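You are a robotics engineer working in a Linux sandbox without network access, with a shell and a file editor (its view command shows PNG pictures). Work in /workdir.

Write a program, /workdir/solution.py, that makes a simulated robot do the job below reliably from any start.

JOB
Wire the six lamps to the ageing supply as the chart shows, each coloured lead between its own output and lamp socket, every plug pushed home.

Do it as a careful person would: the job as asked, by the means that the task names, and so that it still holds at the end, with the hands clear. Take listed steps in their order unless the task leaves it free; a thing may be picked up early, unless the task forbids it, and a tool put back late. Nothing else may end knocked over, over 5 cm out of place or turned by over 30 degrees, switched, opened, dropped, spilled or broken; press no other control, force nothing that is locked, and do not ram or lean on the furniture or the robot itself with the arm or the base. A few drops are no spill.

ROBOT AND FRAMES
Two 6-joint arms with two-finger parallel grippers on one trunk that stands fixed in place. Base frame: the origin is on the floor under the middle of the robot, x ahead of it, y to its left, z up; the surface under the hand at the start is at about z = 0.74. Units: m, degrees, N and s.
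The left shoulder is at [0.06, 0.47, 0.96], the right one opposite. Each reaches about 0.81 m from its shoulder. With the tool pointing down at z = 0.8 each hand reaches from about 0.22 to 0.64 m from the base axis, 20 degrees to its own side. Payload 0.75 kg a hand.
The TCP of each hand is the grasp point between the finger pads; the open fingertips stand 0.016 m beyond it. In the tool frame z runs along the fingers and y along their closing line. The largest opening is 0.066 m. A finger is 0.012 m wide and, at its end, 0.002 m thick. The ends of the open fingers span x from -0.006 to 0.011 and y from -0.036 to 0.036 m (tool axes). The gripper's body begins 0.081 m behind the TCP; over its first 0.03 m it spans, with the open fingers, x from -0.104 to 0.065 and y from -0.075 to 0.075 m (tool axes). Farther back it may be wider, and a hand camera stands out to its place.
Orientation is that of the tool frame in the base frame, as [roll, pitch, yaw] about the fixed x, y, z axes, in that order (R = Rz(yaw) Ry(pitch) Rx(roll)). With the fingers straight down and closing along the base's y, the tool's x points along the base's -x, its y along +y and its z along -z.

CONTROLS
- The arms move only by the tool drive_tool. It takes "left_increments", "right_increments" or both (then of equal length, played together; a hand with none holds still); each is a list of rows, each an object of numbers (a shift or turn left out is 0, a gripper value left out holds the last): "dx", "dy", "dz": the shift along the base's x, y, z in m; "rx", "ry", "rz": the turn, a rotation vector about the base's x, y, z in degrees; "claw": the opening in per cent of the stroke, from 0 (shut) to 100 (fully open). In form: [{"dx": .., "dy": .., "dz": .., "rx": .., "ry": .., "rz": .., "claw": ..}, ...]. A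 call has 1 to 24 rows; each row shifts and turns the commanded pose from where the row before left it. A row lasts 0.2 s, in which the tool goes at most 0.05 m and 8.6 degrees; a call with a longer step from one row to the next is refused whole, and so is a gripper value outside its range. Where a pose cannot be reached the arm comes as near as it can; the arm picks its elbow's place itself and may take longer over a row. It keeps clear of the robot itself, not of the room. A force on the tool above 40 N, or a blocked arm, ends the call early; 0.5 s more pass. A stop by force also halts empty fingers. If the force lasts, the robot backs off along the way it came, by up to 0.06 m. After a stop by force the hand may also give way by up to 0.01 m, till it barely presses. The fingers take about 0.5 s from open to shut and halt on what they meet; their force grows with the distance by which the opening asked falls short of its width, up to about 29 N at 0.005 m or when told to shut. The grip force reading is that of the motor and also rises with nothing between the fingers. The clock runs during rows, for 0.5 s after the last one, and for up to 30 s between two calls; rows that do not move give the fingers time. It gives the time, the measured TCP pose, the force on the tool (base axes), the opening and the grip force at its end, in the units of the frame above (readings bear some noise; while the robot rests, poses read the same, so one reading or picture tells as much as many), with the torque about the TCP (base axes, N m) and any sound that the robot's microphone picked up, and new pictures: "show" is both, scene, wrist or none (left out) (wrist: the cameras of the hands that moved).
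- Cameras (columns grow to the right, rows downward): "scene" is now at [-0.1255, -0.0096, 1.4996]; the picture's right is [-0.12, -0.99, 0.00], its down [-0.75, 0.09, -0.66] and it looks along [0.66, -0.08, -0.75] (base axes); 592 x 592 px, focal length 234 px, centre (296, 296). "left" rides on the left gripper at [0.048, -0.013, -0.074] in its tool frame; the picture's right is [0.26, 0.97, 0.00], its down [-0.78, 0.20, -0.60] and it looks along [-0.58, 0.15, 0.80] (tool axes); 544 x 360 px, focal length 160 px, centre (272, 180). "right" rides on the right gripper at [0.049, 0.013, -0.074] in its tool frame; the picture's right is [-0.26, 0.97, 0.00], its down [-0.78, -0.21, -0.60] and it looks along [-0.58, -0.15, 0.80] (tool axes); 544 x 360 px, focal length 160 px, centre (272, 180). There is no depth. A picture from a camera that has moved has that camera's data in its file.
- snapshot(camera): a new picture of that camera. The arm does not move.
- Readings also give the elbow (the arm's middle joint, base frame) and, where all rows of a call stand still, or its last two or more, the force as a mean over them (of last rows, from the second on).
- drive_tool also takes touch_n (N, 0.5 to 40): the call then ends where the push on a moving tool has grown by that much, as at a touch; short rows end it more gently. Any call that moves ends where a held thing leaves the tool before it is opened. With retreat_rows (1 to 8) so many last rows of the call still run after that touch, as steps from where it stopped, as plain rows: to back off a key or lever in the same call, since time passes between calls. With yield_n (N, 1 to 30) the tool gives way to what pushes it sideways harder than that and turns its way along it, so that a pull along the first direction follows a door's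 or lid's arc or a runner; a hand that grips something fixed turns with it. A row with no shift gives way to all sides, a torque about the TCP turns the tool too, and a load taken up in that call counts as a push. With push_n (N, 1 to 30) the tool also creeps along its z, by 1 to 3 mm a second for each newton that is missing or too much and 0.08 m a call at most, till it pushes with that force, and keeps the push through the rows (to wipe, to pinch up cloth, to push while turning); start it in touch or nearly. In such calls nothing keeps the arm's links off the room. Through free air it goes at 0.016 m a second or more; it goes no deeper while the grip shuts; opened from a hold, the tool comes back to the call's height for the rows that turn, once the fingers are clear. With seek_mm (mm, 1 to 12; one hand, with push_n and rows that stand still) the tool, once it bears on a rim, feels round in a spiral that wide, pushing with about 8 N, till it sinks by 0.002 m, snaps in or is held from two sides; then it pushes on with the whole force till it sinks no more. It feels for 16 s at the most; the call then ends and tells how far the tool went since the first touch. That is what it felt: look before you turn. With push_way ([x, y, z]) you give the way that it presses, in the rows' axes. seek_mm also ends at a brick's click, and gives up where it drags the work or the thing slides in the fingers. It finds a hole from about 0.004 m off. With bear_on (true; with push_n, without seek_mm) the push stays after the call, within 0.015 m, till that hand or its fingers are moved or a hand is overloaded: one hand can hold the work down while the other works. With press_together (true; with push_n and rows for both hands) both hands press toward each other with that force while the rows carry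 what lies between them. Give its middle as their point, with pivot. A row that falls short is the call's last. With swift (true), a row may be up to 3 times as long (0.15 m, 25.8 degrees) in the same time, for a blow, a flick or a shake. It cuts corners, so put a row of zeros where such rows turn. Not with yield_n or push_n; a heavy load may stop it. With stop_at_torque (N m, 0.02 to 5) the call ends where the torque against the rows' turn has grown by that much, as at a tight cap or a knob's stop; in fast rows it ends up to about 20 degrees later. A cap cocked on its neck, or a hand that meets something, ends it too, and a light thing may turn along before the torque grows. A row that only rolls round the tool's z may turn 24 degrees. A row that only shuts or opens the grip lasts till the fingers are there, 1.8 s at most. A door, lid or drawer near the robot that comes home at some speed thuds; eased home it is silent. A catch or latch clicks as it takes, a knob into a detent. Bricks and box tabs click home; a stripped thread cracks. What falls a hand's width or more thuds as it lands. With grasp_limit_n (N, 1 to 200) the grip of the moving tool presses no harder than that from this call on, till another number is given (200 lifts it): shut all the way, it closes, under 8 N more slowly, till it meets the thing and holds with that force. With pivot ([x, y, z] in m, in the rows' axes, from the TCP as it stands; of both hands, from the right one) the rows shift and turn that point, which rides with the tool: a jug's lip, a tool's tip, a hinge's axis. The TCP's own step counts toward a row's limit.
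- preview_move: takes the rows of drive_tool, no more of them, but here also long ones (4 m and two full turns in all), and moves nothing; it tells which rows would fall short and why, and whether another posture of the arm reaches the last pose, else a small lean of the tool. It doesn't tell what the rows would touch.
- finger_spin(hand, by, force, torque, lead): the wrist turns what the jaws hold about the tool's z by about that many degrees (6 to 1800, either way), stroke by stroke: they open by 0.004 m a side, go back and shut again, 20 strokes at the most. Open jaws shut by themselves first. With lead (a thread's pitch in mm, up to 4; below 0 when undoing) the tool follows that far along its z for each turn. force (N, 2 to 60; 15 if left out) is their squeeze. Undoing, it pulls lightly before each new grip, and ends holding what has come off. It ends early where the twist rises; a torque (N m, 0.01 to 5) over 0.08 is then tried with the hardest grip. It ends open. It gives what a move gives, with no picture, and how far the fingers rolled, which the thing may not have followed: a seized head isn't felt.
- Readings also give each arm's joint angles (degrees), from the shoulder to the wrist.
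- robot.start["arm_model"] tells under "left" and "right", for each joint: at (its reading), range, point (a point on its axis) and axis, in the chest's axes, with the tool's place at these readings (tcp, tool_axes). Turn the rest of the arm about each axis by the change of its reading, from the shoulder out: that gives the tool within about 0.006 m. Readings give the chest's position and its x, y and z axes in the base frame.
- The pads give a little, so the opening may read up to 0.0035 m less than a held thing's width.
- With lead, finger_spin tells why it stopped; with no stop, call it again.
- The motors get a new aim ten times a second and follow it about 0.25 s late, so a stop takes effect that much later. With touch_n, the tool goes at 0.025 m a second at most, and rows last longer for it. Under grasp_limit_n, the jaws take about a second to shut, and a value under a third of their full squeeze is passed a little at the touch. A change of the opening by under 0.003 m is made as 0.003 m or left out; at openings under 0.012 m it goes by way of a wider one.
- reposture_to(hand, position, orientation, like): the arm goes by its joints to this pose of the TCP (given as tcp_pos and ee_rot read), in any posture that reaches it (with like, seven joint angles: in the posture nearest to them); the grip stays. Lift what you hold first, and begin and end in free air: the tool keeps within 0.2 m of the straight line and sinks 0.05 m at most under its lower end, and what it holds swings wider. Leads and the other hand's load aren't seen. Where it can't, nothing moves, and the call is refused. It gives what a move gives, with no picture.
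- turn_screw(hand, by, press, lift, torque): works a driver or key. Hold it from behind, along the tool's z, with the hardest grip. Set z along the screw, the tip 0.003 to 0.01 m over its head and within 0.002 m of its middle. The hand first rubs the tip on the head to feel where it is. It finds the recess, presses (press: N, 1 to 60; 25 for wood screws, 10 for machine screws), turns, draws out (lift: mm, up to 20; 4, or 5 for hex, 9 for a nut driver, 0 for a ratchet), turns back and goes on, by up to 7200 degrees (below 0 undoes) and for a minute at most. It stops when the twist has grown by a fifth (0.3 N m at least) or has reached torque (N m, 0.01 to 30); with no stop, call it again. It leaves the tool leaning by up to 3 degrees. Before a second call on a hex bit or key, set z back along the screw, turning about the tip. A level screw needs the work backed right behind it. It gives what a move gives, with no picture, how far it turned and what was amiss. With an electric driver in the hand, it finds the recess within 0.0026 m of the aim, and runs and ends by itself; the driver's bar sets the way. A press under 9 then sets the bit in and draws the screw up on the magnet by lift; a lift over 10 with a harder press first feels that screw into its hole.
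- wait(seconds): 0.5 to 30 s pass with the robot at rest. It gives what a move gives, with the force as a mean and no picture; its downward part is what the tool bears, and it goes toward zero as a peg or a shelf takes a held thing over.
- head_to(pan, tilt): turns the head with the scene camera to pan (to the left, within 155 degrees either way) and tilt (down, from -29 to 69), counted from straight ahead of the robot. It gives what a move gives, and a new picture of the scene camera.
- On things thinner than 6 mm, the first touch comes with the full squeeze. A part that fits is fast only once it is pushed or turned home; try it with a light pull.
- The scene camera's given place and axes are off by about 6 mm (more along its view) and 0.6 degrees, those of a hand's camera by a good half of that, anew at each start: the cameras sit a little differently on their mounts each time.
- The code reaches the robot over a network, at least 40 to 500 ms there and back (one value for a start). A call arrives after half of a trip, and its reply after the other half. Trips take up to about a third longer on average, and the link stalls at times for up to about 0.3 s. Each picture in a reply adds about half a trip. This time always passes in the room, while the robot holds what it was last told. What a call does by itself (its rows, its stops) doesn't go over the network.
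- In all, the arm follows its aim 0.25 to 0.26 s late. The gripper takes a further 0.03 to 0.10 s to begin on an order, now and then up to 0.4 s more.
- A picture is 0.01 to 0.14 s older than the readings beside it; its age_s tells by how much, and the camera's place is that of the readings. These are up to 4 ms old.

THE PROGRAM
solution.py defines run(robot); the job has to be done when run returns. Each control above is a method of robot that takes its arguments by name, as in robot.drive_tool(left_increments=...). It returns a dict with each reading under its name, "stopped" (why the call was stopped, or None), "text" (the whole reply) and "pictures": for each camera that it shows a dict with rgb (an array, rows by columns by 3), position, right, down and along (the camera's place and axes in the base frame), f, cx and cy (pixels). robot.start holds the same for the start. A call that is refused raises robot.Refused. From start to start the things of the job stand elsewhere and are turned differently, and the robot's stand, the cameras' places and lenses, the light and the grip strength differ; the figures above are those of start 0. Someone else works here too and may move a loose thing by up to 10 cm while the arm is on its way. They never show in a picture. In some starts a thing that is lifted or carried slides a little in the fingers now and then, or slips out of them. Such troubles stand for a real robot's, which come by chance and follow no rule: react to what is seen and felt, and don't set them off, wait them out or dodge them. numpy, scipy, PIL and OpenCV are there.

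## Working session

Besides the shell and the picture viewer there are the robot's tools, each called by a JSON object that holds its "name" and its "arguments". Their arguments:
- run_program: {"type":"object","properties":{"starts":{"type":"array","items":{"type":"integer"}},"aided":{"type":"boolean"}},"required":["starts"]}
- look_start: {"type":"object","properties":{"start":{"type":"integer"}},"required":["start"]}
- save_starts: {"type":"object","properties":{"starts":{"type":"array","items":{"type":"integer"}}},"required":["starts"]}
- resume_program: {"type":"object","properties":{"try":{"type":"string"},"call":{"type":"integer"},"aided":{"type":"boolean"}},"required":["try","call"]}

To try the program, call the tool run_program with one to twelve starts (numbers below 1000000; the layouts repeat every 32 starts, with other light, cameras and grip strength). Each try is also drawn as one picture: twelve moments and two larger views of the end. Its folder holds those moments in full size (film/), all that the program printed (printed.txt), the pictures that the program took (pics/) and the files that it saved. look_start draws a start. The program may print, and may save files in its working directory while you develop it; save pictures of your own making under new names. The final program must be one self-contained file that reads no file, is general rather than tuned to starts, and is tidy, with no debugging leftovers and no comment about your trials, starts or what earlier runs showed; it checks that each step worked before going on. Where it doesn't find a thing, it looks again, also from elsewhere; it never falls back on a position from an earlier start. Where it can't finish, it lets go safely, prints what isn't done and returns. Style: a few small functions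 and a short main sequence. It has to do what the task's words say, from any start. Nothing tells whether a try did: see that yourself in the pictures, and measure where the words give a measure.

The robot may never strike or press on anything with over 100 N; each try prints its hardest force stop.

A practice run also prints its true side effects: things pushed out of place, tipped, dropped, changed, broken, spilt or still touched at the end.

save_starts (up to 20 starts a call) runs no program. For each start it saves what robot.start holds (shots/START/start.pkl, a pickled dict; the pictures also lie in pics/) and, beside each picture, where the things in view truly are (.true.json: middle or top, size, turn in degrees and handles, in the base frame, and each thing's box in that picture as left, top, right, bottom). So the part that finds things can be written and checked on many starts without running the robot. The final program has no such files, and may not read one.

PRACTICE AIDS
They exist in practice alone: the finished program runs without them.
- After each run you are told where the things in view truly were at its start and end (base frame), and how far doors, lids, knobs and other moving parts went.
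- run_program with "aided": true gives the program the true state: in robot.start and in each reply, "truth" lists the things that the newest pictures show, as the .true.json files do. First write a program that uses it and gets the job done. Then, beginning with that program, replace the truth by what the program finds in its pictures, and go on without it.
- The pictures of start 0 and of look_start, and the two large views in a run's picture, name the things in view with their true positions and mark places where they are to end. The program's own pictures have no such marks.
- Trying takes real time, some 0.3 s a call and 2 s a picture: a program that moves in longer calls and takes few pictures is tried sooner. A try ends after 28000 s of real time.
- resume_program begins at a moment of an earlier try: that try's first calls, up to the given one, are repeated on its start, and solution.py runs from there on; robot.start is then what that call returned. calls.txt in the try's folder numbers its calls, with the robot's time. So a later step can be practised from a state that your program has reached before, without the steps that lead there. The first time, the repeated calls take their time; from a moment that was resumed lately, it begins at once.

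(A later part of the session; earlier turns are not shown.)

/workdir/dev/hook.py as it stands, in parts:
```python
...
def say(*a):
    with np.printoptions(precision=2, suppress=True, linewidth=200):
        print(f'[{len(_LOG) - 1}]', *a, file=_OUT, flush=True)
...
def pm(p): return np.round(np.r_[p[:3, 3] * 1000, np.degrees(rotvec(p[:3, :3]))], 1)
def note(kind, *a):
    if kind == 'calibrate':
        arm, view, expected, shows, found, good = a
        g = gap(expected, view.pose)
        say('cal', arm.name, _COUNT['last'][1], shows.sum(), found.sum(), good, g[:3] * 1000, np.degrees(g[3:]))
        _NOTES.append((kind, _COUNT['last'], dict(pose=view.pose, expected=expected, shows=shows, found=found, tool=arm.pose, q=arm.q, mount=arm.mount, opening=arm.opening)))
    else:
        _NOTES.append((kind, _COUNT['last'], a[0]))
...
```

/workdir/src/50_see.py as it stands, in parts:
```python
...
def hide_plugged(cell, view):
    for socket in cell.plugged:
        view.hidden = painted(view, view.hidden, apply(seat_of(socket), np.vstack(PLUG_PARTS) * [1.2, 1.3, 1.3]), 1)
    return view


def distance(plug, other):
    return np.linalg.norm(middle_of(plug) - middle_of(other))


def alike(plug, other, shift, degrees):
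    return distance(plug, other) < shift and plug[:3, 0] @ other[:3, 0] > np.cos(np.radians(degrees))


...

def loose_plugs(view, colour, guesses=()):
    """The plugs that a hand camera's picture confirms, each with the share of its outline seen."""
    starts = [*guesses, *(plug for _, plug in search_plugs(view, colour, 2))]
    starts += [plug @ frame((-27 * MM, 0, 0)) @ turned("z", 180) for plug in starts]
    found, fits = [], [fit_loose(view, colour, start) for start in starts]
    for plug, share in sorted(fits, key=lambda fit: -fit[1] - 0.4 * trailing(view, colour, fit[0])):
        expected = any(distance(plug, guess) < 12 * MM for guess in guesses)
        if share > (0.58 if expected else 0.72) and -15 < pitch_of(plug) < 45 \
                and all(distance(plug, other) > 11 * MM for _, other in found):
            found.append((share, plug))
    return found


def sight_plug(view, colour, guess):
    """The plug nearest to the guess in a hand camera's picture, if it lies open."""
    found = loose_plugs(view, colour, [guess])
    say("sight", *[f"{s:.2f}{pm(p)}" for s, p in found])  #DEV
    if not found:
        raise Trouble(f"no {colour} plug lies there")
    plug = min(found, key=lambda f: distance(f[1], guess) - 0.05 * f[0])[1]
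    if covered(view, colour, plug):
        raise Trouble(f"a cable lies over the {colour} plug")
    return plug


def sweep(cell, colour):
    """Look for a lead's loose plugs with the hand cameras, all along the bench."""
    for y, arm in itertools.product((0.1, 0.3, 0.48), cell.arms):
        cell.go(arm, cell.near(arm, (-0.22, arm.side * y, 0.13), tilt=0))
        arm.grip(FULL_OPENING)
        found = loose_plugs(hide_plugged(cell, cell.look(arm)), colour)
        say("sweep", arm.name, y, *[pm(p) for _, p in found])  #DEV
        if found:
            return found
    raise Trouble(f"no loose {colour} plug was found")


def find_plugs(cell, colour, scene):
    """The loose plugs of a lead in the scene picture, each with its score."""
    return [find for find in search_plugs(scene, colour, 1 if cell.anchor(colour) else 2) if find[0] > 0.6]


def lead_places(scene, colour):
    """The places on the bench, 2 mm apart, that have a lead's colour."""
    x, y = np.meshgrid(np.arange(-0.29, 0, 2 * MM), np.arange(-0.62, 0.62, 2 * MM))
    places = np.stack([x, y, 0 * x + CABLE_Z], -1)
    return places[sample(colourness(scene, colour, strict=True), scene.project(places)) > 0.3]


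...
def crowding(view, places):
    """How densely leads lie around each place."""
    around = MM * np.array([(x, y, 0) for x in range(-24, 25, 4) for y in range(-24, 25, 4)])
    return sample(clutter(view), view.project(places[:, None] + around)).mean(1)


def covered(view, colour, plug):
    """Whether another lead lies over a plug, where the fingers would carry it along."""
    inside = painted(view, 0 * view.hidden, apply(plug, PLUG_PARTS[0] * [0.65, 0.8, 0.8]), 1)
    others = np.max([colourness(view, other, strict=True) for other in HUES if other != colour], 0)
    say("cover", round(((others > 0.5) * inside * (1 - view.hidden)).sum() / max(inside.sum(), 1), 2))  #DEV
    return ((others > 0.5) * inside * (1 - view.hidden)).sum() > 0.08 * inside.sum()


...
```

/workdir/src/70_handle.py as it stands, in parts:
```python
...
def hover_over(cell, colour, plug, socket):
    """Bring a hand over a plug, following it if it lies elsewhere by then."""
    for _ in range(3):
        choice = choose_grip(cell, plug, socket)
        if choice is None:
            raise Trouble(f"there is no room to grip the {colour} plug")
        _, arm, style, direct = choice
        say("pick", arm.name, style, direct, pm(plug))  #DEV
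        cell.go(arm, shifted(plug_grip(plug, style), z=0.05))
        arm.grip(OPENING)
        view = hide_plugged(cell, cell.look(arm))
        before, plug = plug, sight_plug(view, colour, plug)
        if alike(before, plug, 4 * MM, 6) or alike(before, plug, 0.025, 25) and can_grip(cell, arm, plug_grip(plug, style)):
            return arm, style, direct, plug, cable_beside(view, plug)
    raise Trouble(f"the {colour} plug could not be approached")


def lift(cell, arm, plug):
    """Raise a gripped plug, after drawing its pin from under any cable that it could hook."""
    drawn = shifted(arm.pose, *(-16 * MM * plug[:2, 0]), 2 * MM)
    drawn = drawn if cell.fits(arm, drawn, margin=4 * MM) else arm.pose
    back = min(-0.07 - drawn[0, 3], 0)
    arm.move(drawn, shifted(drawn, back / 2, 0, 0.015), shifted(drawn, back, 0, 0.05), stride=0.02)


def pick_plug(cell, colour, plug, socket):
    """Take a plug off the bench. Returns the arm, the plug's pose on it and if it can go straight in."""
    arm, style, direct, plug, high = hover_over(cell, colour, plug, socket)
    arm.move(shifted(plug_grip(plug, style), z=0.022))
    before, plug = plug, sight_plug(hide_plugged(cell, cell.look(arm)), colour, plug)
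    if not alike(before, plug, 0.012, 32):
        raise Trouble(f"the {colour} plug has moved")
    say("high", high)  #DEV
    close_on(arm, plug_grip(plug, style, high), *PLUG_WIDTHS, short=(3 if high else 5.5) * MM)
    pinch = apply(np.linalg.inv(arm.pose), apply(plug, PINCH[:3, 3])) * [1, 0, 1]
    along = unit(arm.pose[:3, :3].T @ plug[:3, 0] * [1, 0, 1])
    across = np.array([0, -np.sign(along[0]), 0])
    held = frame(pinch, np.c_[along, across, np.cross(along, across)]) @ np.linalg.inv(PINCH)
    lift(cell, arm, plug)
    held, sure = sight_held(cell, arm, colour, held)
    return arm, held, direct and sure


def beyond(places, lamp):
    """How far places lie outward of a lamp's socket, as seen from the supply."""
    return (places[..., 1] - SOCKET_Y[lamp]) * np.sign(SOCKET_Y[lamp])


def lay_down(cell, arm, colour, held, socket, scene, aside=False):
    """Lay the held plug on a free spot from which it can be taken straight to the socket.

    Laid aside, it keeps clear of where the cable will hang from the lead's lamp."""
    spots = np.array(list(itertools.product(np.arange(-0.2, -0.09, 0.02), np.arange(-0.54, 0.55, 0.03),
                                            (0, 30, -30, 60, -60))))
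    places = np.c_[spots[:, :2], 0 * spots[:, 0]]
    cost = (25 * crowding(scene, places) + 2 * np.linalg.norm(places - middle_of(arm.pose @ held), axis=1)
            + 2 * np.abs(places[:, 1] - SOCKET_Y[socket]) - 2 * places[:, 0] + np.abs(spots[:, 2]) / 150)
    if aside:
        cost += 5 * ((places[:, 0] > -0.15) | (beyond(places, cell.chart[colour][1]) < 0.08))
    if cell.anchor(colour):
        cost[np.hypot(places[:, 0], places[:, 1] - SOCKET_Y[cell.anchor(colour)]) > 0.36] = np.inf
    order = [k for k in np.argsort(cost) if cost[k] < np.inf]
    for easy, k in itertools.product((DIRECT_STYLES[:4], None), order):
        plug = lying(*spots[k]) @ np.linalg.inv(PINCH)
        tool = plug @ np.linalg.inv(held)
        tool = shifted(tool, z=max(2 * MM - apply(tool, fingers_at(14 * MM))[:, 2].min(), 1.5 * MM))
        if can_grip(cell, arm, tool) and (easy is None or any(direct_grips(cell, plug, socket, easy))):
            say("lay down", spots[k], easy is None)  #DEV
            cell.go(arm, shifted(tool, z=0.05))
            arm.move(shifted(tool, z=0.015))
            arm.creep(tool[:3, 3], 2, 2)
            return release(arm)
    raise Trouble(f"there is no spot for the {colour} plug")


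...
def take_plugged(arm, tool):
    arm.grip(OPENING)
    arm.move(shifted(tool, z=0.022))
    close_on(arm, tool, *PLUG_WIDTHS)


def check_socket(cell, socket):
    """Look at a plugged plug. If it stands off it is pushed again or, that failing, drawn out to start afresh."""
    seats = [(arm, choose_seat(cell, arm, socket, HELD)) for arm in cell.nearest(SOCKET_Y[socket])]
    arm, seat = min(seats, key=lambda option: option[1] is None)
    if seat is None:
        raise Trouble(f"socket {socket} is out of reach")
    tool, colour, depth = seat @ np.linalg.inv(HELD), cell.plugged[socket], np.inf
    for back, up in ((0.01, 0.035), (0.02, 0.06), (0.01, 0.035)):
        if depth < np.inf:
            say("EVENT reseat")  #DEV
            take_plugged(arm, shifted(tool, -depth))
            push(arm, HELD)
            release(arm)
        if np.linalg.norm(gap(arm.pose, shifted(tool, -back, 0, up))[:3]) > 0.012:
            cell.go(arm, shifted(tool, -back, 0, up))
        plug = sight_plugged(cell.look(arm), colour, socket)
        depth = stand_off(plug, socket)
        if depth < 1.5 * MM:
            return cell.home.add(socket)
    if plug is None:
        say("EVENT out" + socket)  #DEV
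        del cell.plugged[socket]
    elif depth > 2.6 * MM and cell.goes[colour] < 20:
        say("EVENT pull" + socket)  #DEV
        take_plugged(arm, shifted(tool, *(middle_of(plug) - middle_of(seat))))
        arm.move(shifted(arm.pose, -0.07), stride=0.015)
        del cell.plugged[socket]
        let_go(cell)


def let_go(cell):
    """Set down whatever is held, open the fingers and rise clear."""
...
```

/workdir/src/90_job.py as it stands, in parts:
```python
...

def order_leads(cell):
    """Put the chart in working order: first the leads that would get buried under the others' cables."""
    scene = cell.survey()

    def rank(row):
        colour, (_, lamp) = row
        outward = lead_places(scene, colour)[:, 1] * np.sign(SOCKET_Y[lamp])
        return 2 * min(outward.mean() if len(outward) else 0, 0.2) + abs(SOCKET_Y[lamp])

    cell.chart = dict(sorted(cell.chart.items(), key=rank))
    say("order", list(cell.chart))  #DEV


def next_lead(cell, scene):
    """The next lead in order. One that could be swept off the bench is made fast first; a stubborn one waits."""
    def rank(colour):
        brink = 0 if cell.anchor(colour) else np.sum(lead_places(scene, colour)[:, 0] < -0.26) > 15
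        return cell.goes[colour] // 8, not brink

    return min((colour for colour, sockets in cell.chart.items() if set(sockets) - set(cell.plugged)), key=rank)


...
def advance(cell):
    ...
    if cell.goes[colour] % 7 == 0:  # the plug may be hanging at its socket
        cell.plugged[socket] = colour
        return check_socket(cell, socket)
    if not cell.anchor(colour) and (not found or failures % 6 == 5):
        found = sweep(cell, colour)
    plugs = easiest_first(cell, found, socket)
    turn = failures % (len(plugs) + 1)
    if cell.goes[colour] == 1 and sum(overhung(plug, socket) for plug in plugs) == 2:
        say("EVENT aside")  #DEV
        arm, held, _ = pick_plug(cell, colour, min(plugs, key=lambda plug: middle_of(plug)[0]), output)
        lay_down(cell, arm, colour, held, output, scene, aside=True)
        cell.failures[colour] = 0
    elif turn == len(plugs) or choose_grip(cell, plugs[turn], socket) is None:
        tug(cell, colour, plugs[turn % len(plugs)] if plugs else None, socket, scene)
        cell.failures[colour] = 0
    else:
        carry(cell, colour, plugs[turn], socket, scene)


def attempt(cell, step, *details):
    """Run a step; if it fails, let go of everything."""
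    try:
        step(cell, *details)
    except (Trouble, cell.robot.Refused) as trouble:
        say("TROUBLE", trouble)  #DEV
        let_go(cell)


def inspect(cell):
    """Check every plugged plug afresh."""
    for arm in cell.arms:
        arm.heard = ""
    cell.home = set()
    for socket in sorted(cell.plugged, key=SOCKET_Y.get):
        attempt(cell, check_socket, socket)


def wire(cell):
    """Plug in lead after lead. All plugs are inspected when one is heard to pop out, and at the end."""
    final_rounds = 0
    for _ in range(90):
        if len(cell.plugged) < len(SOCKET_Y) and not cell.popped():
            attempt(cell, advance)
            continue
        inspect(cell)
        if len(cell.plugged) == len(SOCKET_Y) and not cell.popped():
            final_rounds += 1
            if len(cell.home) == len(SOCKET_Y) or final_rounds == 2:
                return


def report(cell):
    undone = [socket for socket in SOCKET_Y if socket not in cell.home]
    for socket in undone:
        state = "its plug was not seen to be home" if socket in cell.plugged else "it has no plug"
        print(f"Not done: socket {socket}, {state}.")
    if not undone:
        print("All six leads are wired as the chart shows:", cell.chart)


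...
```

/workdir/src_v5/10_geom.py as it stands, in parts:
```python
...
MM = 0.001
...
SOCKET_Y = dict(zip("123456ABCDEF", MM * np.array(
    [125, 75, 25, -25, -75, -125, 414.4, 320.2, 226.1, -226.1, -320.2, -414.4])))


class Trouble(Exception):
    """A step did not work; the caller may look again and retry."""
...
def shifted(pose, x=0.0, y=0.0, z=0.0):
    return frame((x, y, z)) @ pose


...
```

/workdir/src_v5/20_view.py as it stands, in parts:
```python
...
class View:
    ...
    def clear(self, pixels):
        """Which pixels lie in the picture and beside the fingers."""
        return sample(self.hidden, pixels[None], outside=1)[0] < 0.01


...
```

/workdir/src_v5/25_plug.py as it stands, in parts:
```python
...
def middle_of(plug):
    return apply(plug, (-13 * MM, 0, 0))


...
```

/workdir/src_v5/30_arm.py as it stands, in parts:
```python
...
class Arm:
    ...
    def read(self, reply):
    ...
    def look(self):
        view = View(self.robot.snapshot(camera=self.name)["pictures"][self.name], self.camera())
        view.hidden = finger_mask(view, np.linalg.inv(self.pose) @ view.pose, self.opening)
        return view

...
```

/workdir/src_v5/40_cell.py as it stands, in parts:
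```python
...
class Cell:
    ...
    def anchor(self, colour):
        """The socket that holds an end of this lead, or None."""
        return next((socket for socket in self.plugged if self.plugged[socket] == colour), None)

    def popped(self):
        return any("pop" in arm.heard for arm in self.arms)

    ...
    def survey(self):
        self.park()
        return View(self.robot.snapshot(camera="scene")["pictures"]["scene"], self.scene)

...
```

View /tmp/a.png

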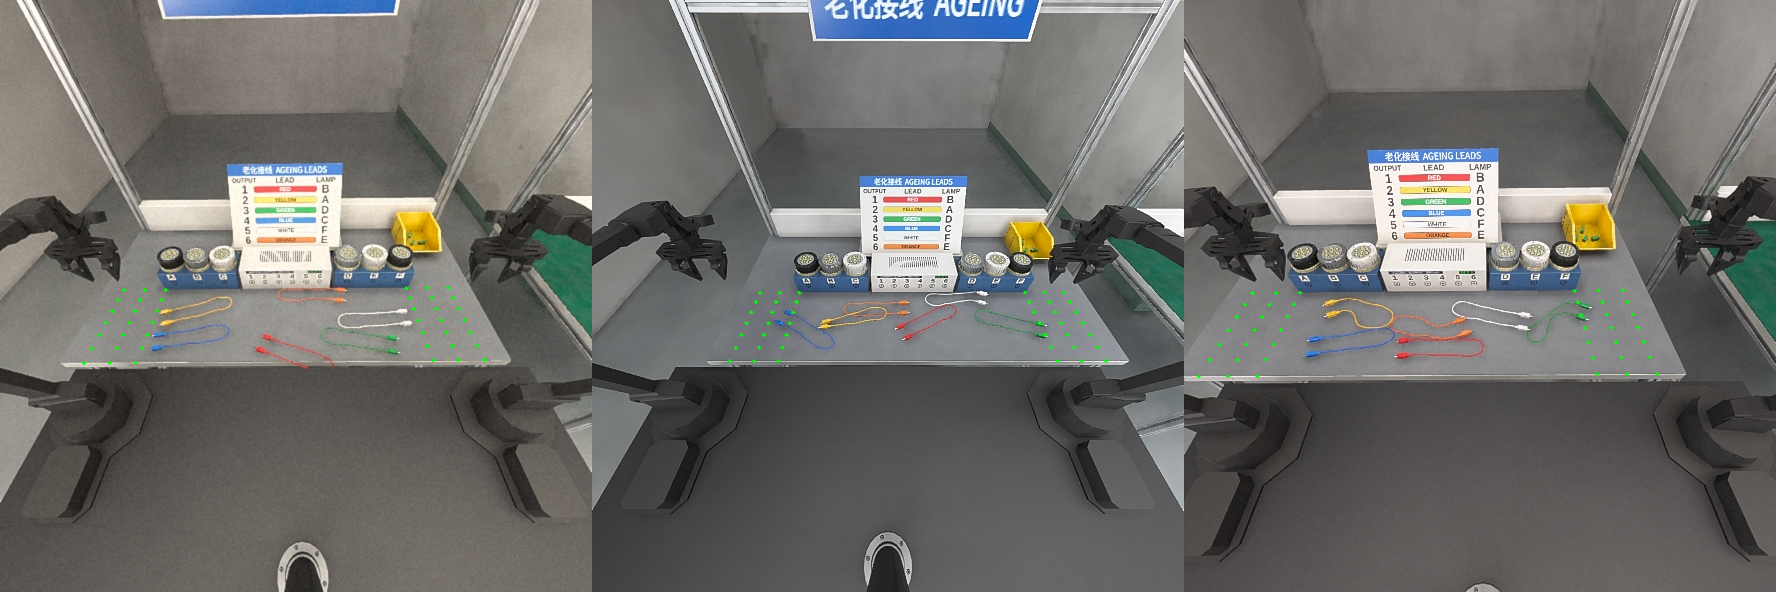

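```bash
cd /workdir && cp -r src src_v6 && python3 - <<'EOF'
def sub(path, old, new):
    s=open(path).read(); assert s.count(old)==1,(path,old,s.count(old)); open(path,'w').write(s.replace(old,new))
def cut(path, a, b, new):
    s=open(path).read(); i=s.index(a); j=s.index(b,i) if b else len(s); open(path,'w').write(s[:i]+new+s[j:])

p='src/50_see.py'
sub(p,'''def loose_plugs(view, colour, guesses=()):
    """The plugs that a hand camera's picture confirms, each with the share of its outline seen."""''','''def loose_plugs(view, colour, guesses=(), least=0.58):
    """The plugs that a hand camera's picture confirms, each with the share of its outline seen.

    A lesser share will do for one that lies where it was expected."""''')
sub(p,'if share > (0.58 if expected else 0.72) and','if share > (least if expected else 0.72) and')
cut(p,'def sight_plug(','def sweep','''def sight_plug(view, colour, guess, bold):
    """The plug nearest to the guess in a hand camera's picture, or None. A bold look makes do with less."""
    found = loose_plugs(view, colour, [guess], 0.4 if bold else 0.58)
    say("sight", *[f"{s:.2f}{pm(p)}" for s, p in found])  #DEV
    plug = min(found, key=lambda find: distance(find[1], guess) - 0.05 * find[0], default=(0, None))[1]
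    if plug is not None and covered(view, colour, plug):
        raise Trouble(f"a cable lies over the {colour} plug")
    return plug


''')

p='src/70_handle.py'
sub(p,'''        before, plug = plug, sight_plug(view, colour, plug)
''','''        before, plug = plug, sight_plug(view, colour, plug, bold=cell.goes[colour] > 5)
        if plug is None:
            raise Trouble(f"no {colour} plug lies there")
''')
sub(p,'''    before, plug = plug, sight_plug(hide_plugged(cell, cell.look(arm)), colour, plug)
    if not alike(before, plug, 0.012, 32):
        raise Trouble(f"the {colour} plug has moved")
''','''    closer = sight_plug(hide_plugged(cell, cell.look(arm)), colour, plug, bold=False)
    if closer is not None and alike(closer, plug, 0.012, 32):
        plug = closer
    elif cell.goes[colour] < 3:
        raise Trouble(f"the {colour} plug is hidden or has moved")
''')
sub(p,'''    lift(cell, arm, plug)
''','''    note("gripped", dict(colour=colour, held=held, pose=arm.look().pose, tool=arm.pose, opening=arm.opening))  #DEV
    lift(cell, arm, plug)
''')
cut(p,'    Laid aside, it keeps','    if cell.anchor(colour):','''    Laid aside, it is drawn outward, past where the cable will hang from the lead's lamp."""
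    spots = np.array(list(itertools.product(np.arange(-0.2, -0.07, 0.02), np.arange(-0.54, 0.55, 0.03),
                                            range(-90, 91, 30))))
    places, now, lamp = np.c_[spots[:, :2], 0 * spots[:, 0]], middle_of(arm.pose @ held), cell.chart[colour][1]
    cost = 25 * crowding(scene, places)
    if aside:
        cost += (10 * np.abs(places[:, 0] - np.clip(now[0], -0.14, -0.08)) + 30 * np.abs(beyond(places, lamp) - 0.1)
                 + np.abs(spots[:, 2] - 90 * np.sign(SOCKET_Y[lamp])) / 50)
    else:
        cost += (2 * np.linalg.norm(places - now, axis=1) + 2 * np.abs(places[:, 1] - SOCKET_Y[socket])
                 + 2 * np.abs(places[:, 0] + 0.1) + np.abs(spots[:, 2]) / 150)
''')
sub(p,'''            take_plugged(arm, shifted(tool, -depth))
''','''            cell.home.clear()
            take_plugged(arm, shifted(tool, -depth))
''')

p='src/90_job.py'
cut(p,'def order_leads','def next_lead','''def set_aside(cell, colour, plugs, scene):
    """Lay the foremost of these plugs outward of its lamp."""
    say("EVENT aside" + colour[0])  #DEV
    output = cell.chart[colour][0]
    arm, held, _ = pick_plug(cell, colour, min(plugs, key=lambda plug: middle_of(plug)[0]), output)
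    lay_down(cell, arm, colour, held, output, scene, aside=True)


def clear_front(cell, colour):
    """Move one plug of an outer lamp's lead to the flank, if cables would come down on it."""
    scene, lamp = cell.survey(), cell.chart[colour][1]
    plugs = [plug for _, plug in find_plugs(cell, colour, scene) if beyond(middle_of(plug), lamp) < 0.05]
    if len(plugs) == 2 or any(beyond(middle_of(plug), lamp) < -0.015 for plug in plugs):
        set_aside(cell, colour, plugs, scene)


def order_leads(cell):
    """Put the chart in working order, from the middle of the bench outward; the outer leads wait on the flanks."""
    outer = [colour for colour, (_, lamp) in cell.chart.items() if lamp in OUTER_LAMPS]
    for colour in 2 * outer:
        attempt(cell, clear_front, colour)
    scene = cell.survey()

    def rank(row):
        colour, (_, lamp) = row
        outward = lead_places(scene, colour)[:, 1] * np.sign(SOCKET_Y[lamp])
        return colour in outer, outward.sum() / max(len(outward), 1)

    cell.chart = dict(sorted(cell.chart.items(), key=rank))
    say("order", list(cell.chart))  #DEV


''')
sub(p,'''        say("EVENT aside")  #DEV
        arm, held, _ = pick_plug(cell, colour, min(plugs, key=lambda plug: middle_of(plug)[0]), output)
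        lay_down(cell, arm, colour, held, output, scene, aside=True)
''','''        set_aside(cell, colour, plugs, scene)
''')
sub(p,'''    """Plug in lead after lead. All plugs are inspected when one is heard to pop out, and at the end."""''','''    """Plug in lead after lead. All plugs are inspected when one is heard to pop out, and at the end
    till they are seen home in one round without a touch."""''')
sub(p,'final_rounds == 2','final_rounds == 4')
sub('src/10_geom.py','''-320.2, -414.4])))
''','''-320.2, -414.4])))
OUTER_LAMPS = "AF"
''')
EOF
grep -n "home" src/*.py | grep -v '"""'
```

```text
src/40_cell.py:9:        self.plugged, self.home = {}, set()  # the colour in each socket; where the plug was seen to be home
src/40_cell.py:27:            home = arm.base @ tool_pose((0.36, arm.side * 0.5, BENCH_Z + 0.26))
src/40_cell.py:28:            if np.linalg.norm(gap(arm.pose, home)[:3]) > 0.04:
src/40_cell.py:29:                arm.travel(home, self.plugged)
src/70_handle.py:115:            before, home = apply(arm.pose, tip)[0], "snap" in arm.heard[since:]
src/70_handle.py:116:            arm.nudge((min(step, 1.5 * MM) if home else step, 0, 0), 0 if home else more, tip)
src/70_handle.py:120:            if home:
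src/70_handle.py:171:            cell.home.clear()
src/70_handle.py:180:            return cell.home.add(socket)
src/90_job.py:118:    cell.home = set()
src/90_job.py:134:            if len(cell.home) == len(SOCKET_Y) or final_rounds == 4:
src/90_job.py:139:    undone = [socket for socket in SOCKET_Y if socket not in cell.home]
src/90_job.py:141:        state = "its plug was not seen to be home" if socket in cell.plugged else "it has no plug"
```

```bash
cd /workdir && python3 - <<'EOF'
def sub(path, old, new):
    s=open(path).read(); assert s.count(old)==1,(path,old,s.count(old)); open(path,'w').write(s.replace(old,new))
def cut(path, a, b, new):
    s=open(path).read(); i=s.index(a); j=s.index(b,i) if b else len(s); open(path,'w').write(s[:i]+new+s[j:])
p='src/70_handle.py'
cut(p,'def check_socket','    seats = [','''def check_socket(cell, socket, allowed=1.5 * MM):
    """Look at a plugged plug; tells whether it was home at first sight.

    If it stands off it is pushed again or, that failing, drawn out to start afresh."""
''')
sub(p,'''    for back, up in ((0.01, 0.035), (0.02, 0.06), (0.01, 0.035)):
        if depth < np.inf:
            say("EVENT reseat")  #DEV
            cell.home.clear()
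''','''    untouched = True
    for back, up in ((0.01, 0.035), (0.02, 0.06), (0.01, 0.035)):
        if depth < np.inf:
            say("EVENT reseat")  #DEV
            untouched, allowed = False, allowed + 0.3 * MM
''')
sub(p,'''        if depth < 1.5 * MM:
            return cell.home.add(socket)
''','''        if depth < allowed:
            cell.home.add(socket)
            return untouched
''')
sub(p,'''        del cell.plugged[socket]
        let_go(cell)
''','''        del cell.plugged[socket]
        let_go(cell)
    return False
''')
p='src/90_job.py'
cut(p,'def attempt','def report','''def attempt(cell, step, *details):
    """Run a step; if it fails, let go of everything."""
    try:
        return step(cell, *details)
    except (Trouble, cell.robot.Refused) as trouble:
        say("TROUBLE", trouble)  #DEV
        return let_go(cell)


def inspect(cell, allowed=2 * MM):
    """Check every plugged plug afresh; tells whether all were home without a touch."""
    for arm in cell.arms:
        arm.heard = ""
    cell.home = set()
    checks = [attempt(cell, check_socket, socket, allowed) for socket in sorted(cell.plugged, key=SOCKET_Y.get)]
    return all(checks)


def wire(cell):
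    """Plug in lead after lead. All plugs are inspected when one is heard to pop out, and at the end."""
    rounds = 0
    for _ in range(90):
        if cell.popped():
            inspect(cell)
        elif len(cell.plugged) < len(SOCKET_Y):
            attempt(cell, advance)
        else:
            rounds += 1
            settled = inspect(cell, min(0.9 + 0.3 * rounds, 2) * MM) or rounds >= 4
            if settled and len(cell.plugged) == len(SOCKET_Y) and not cell.popped():
                return


''')
EOF
./build.sh
```

```text
(no output)
```

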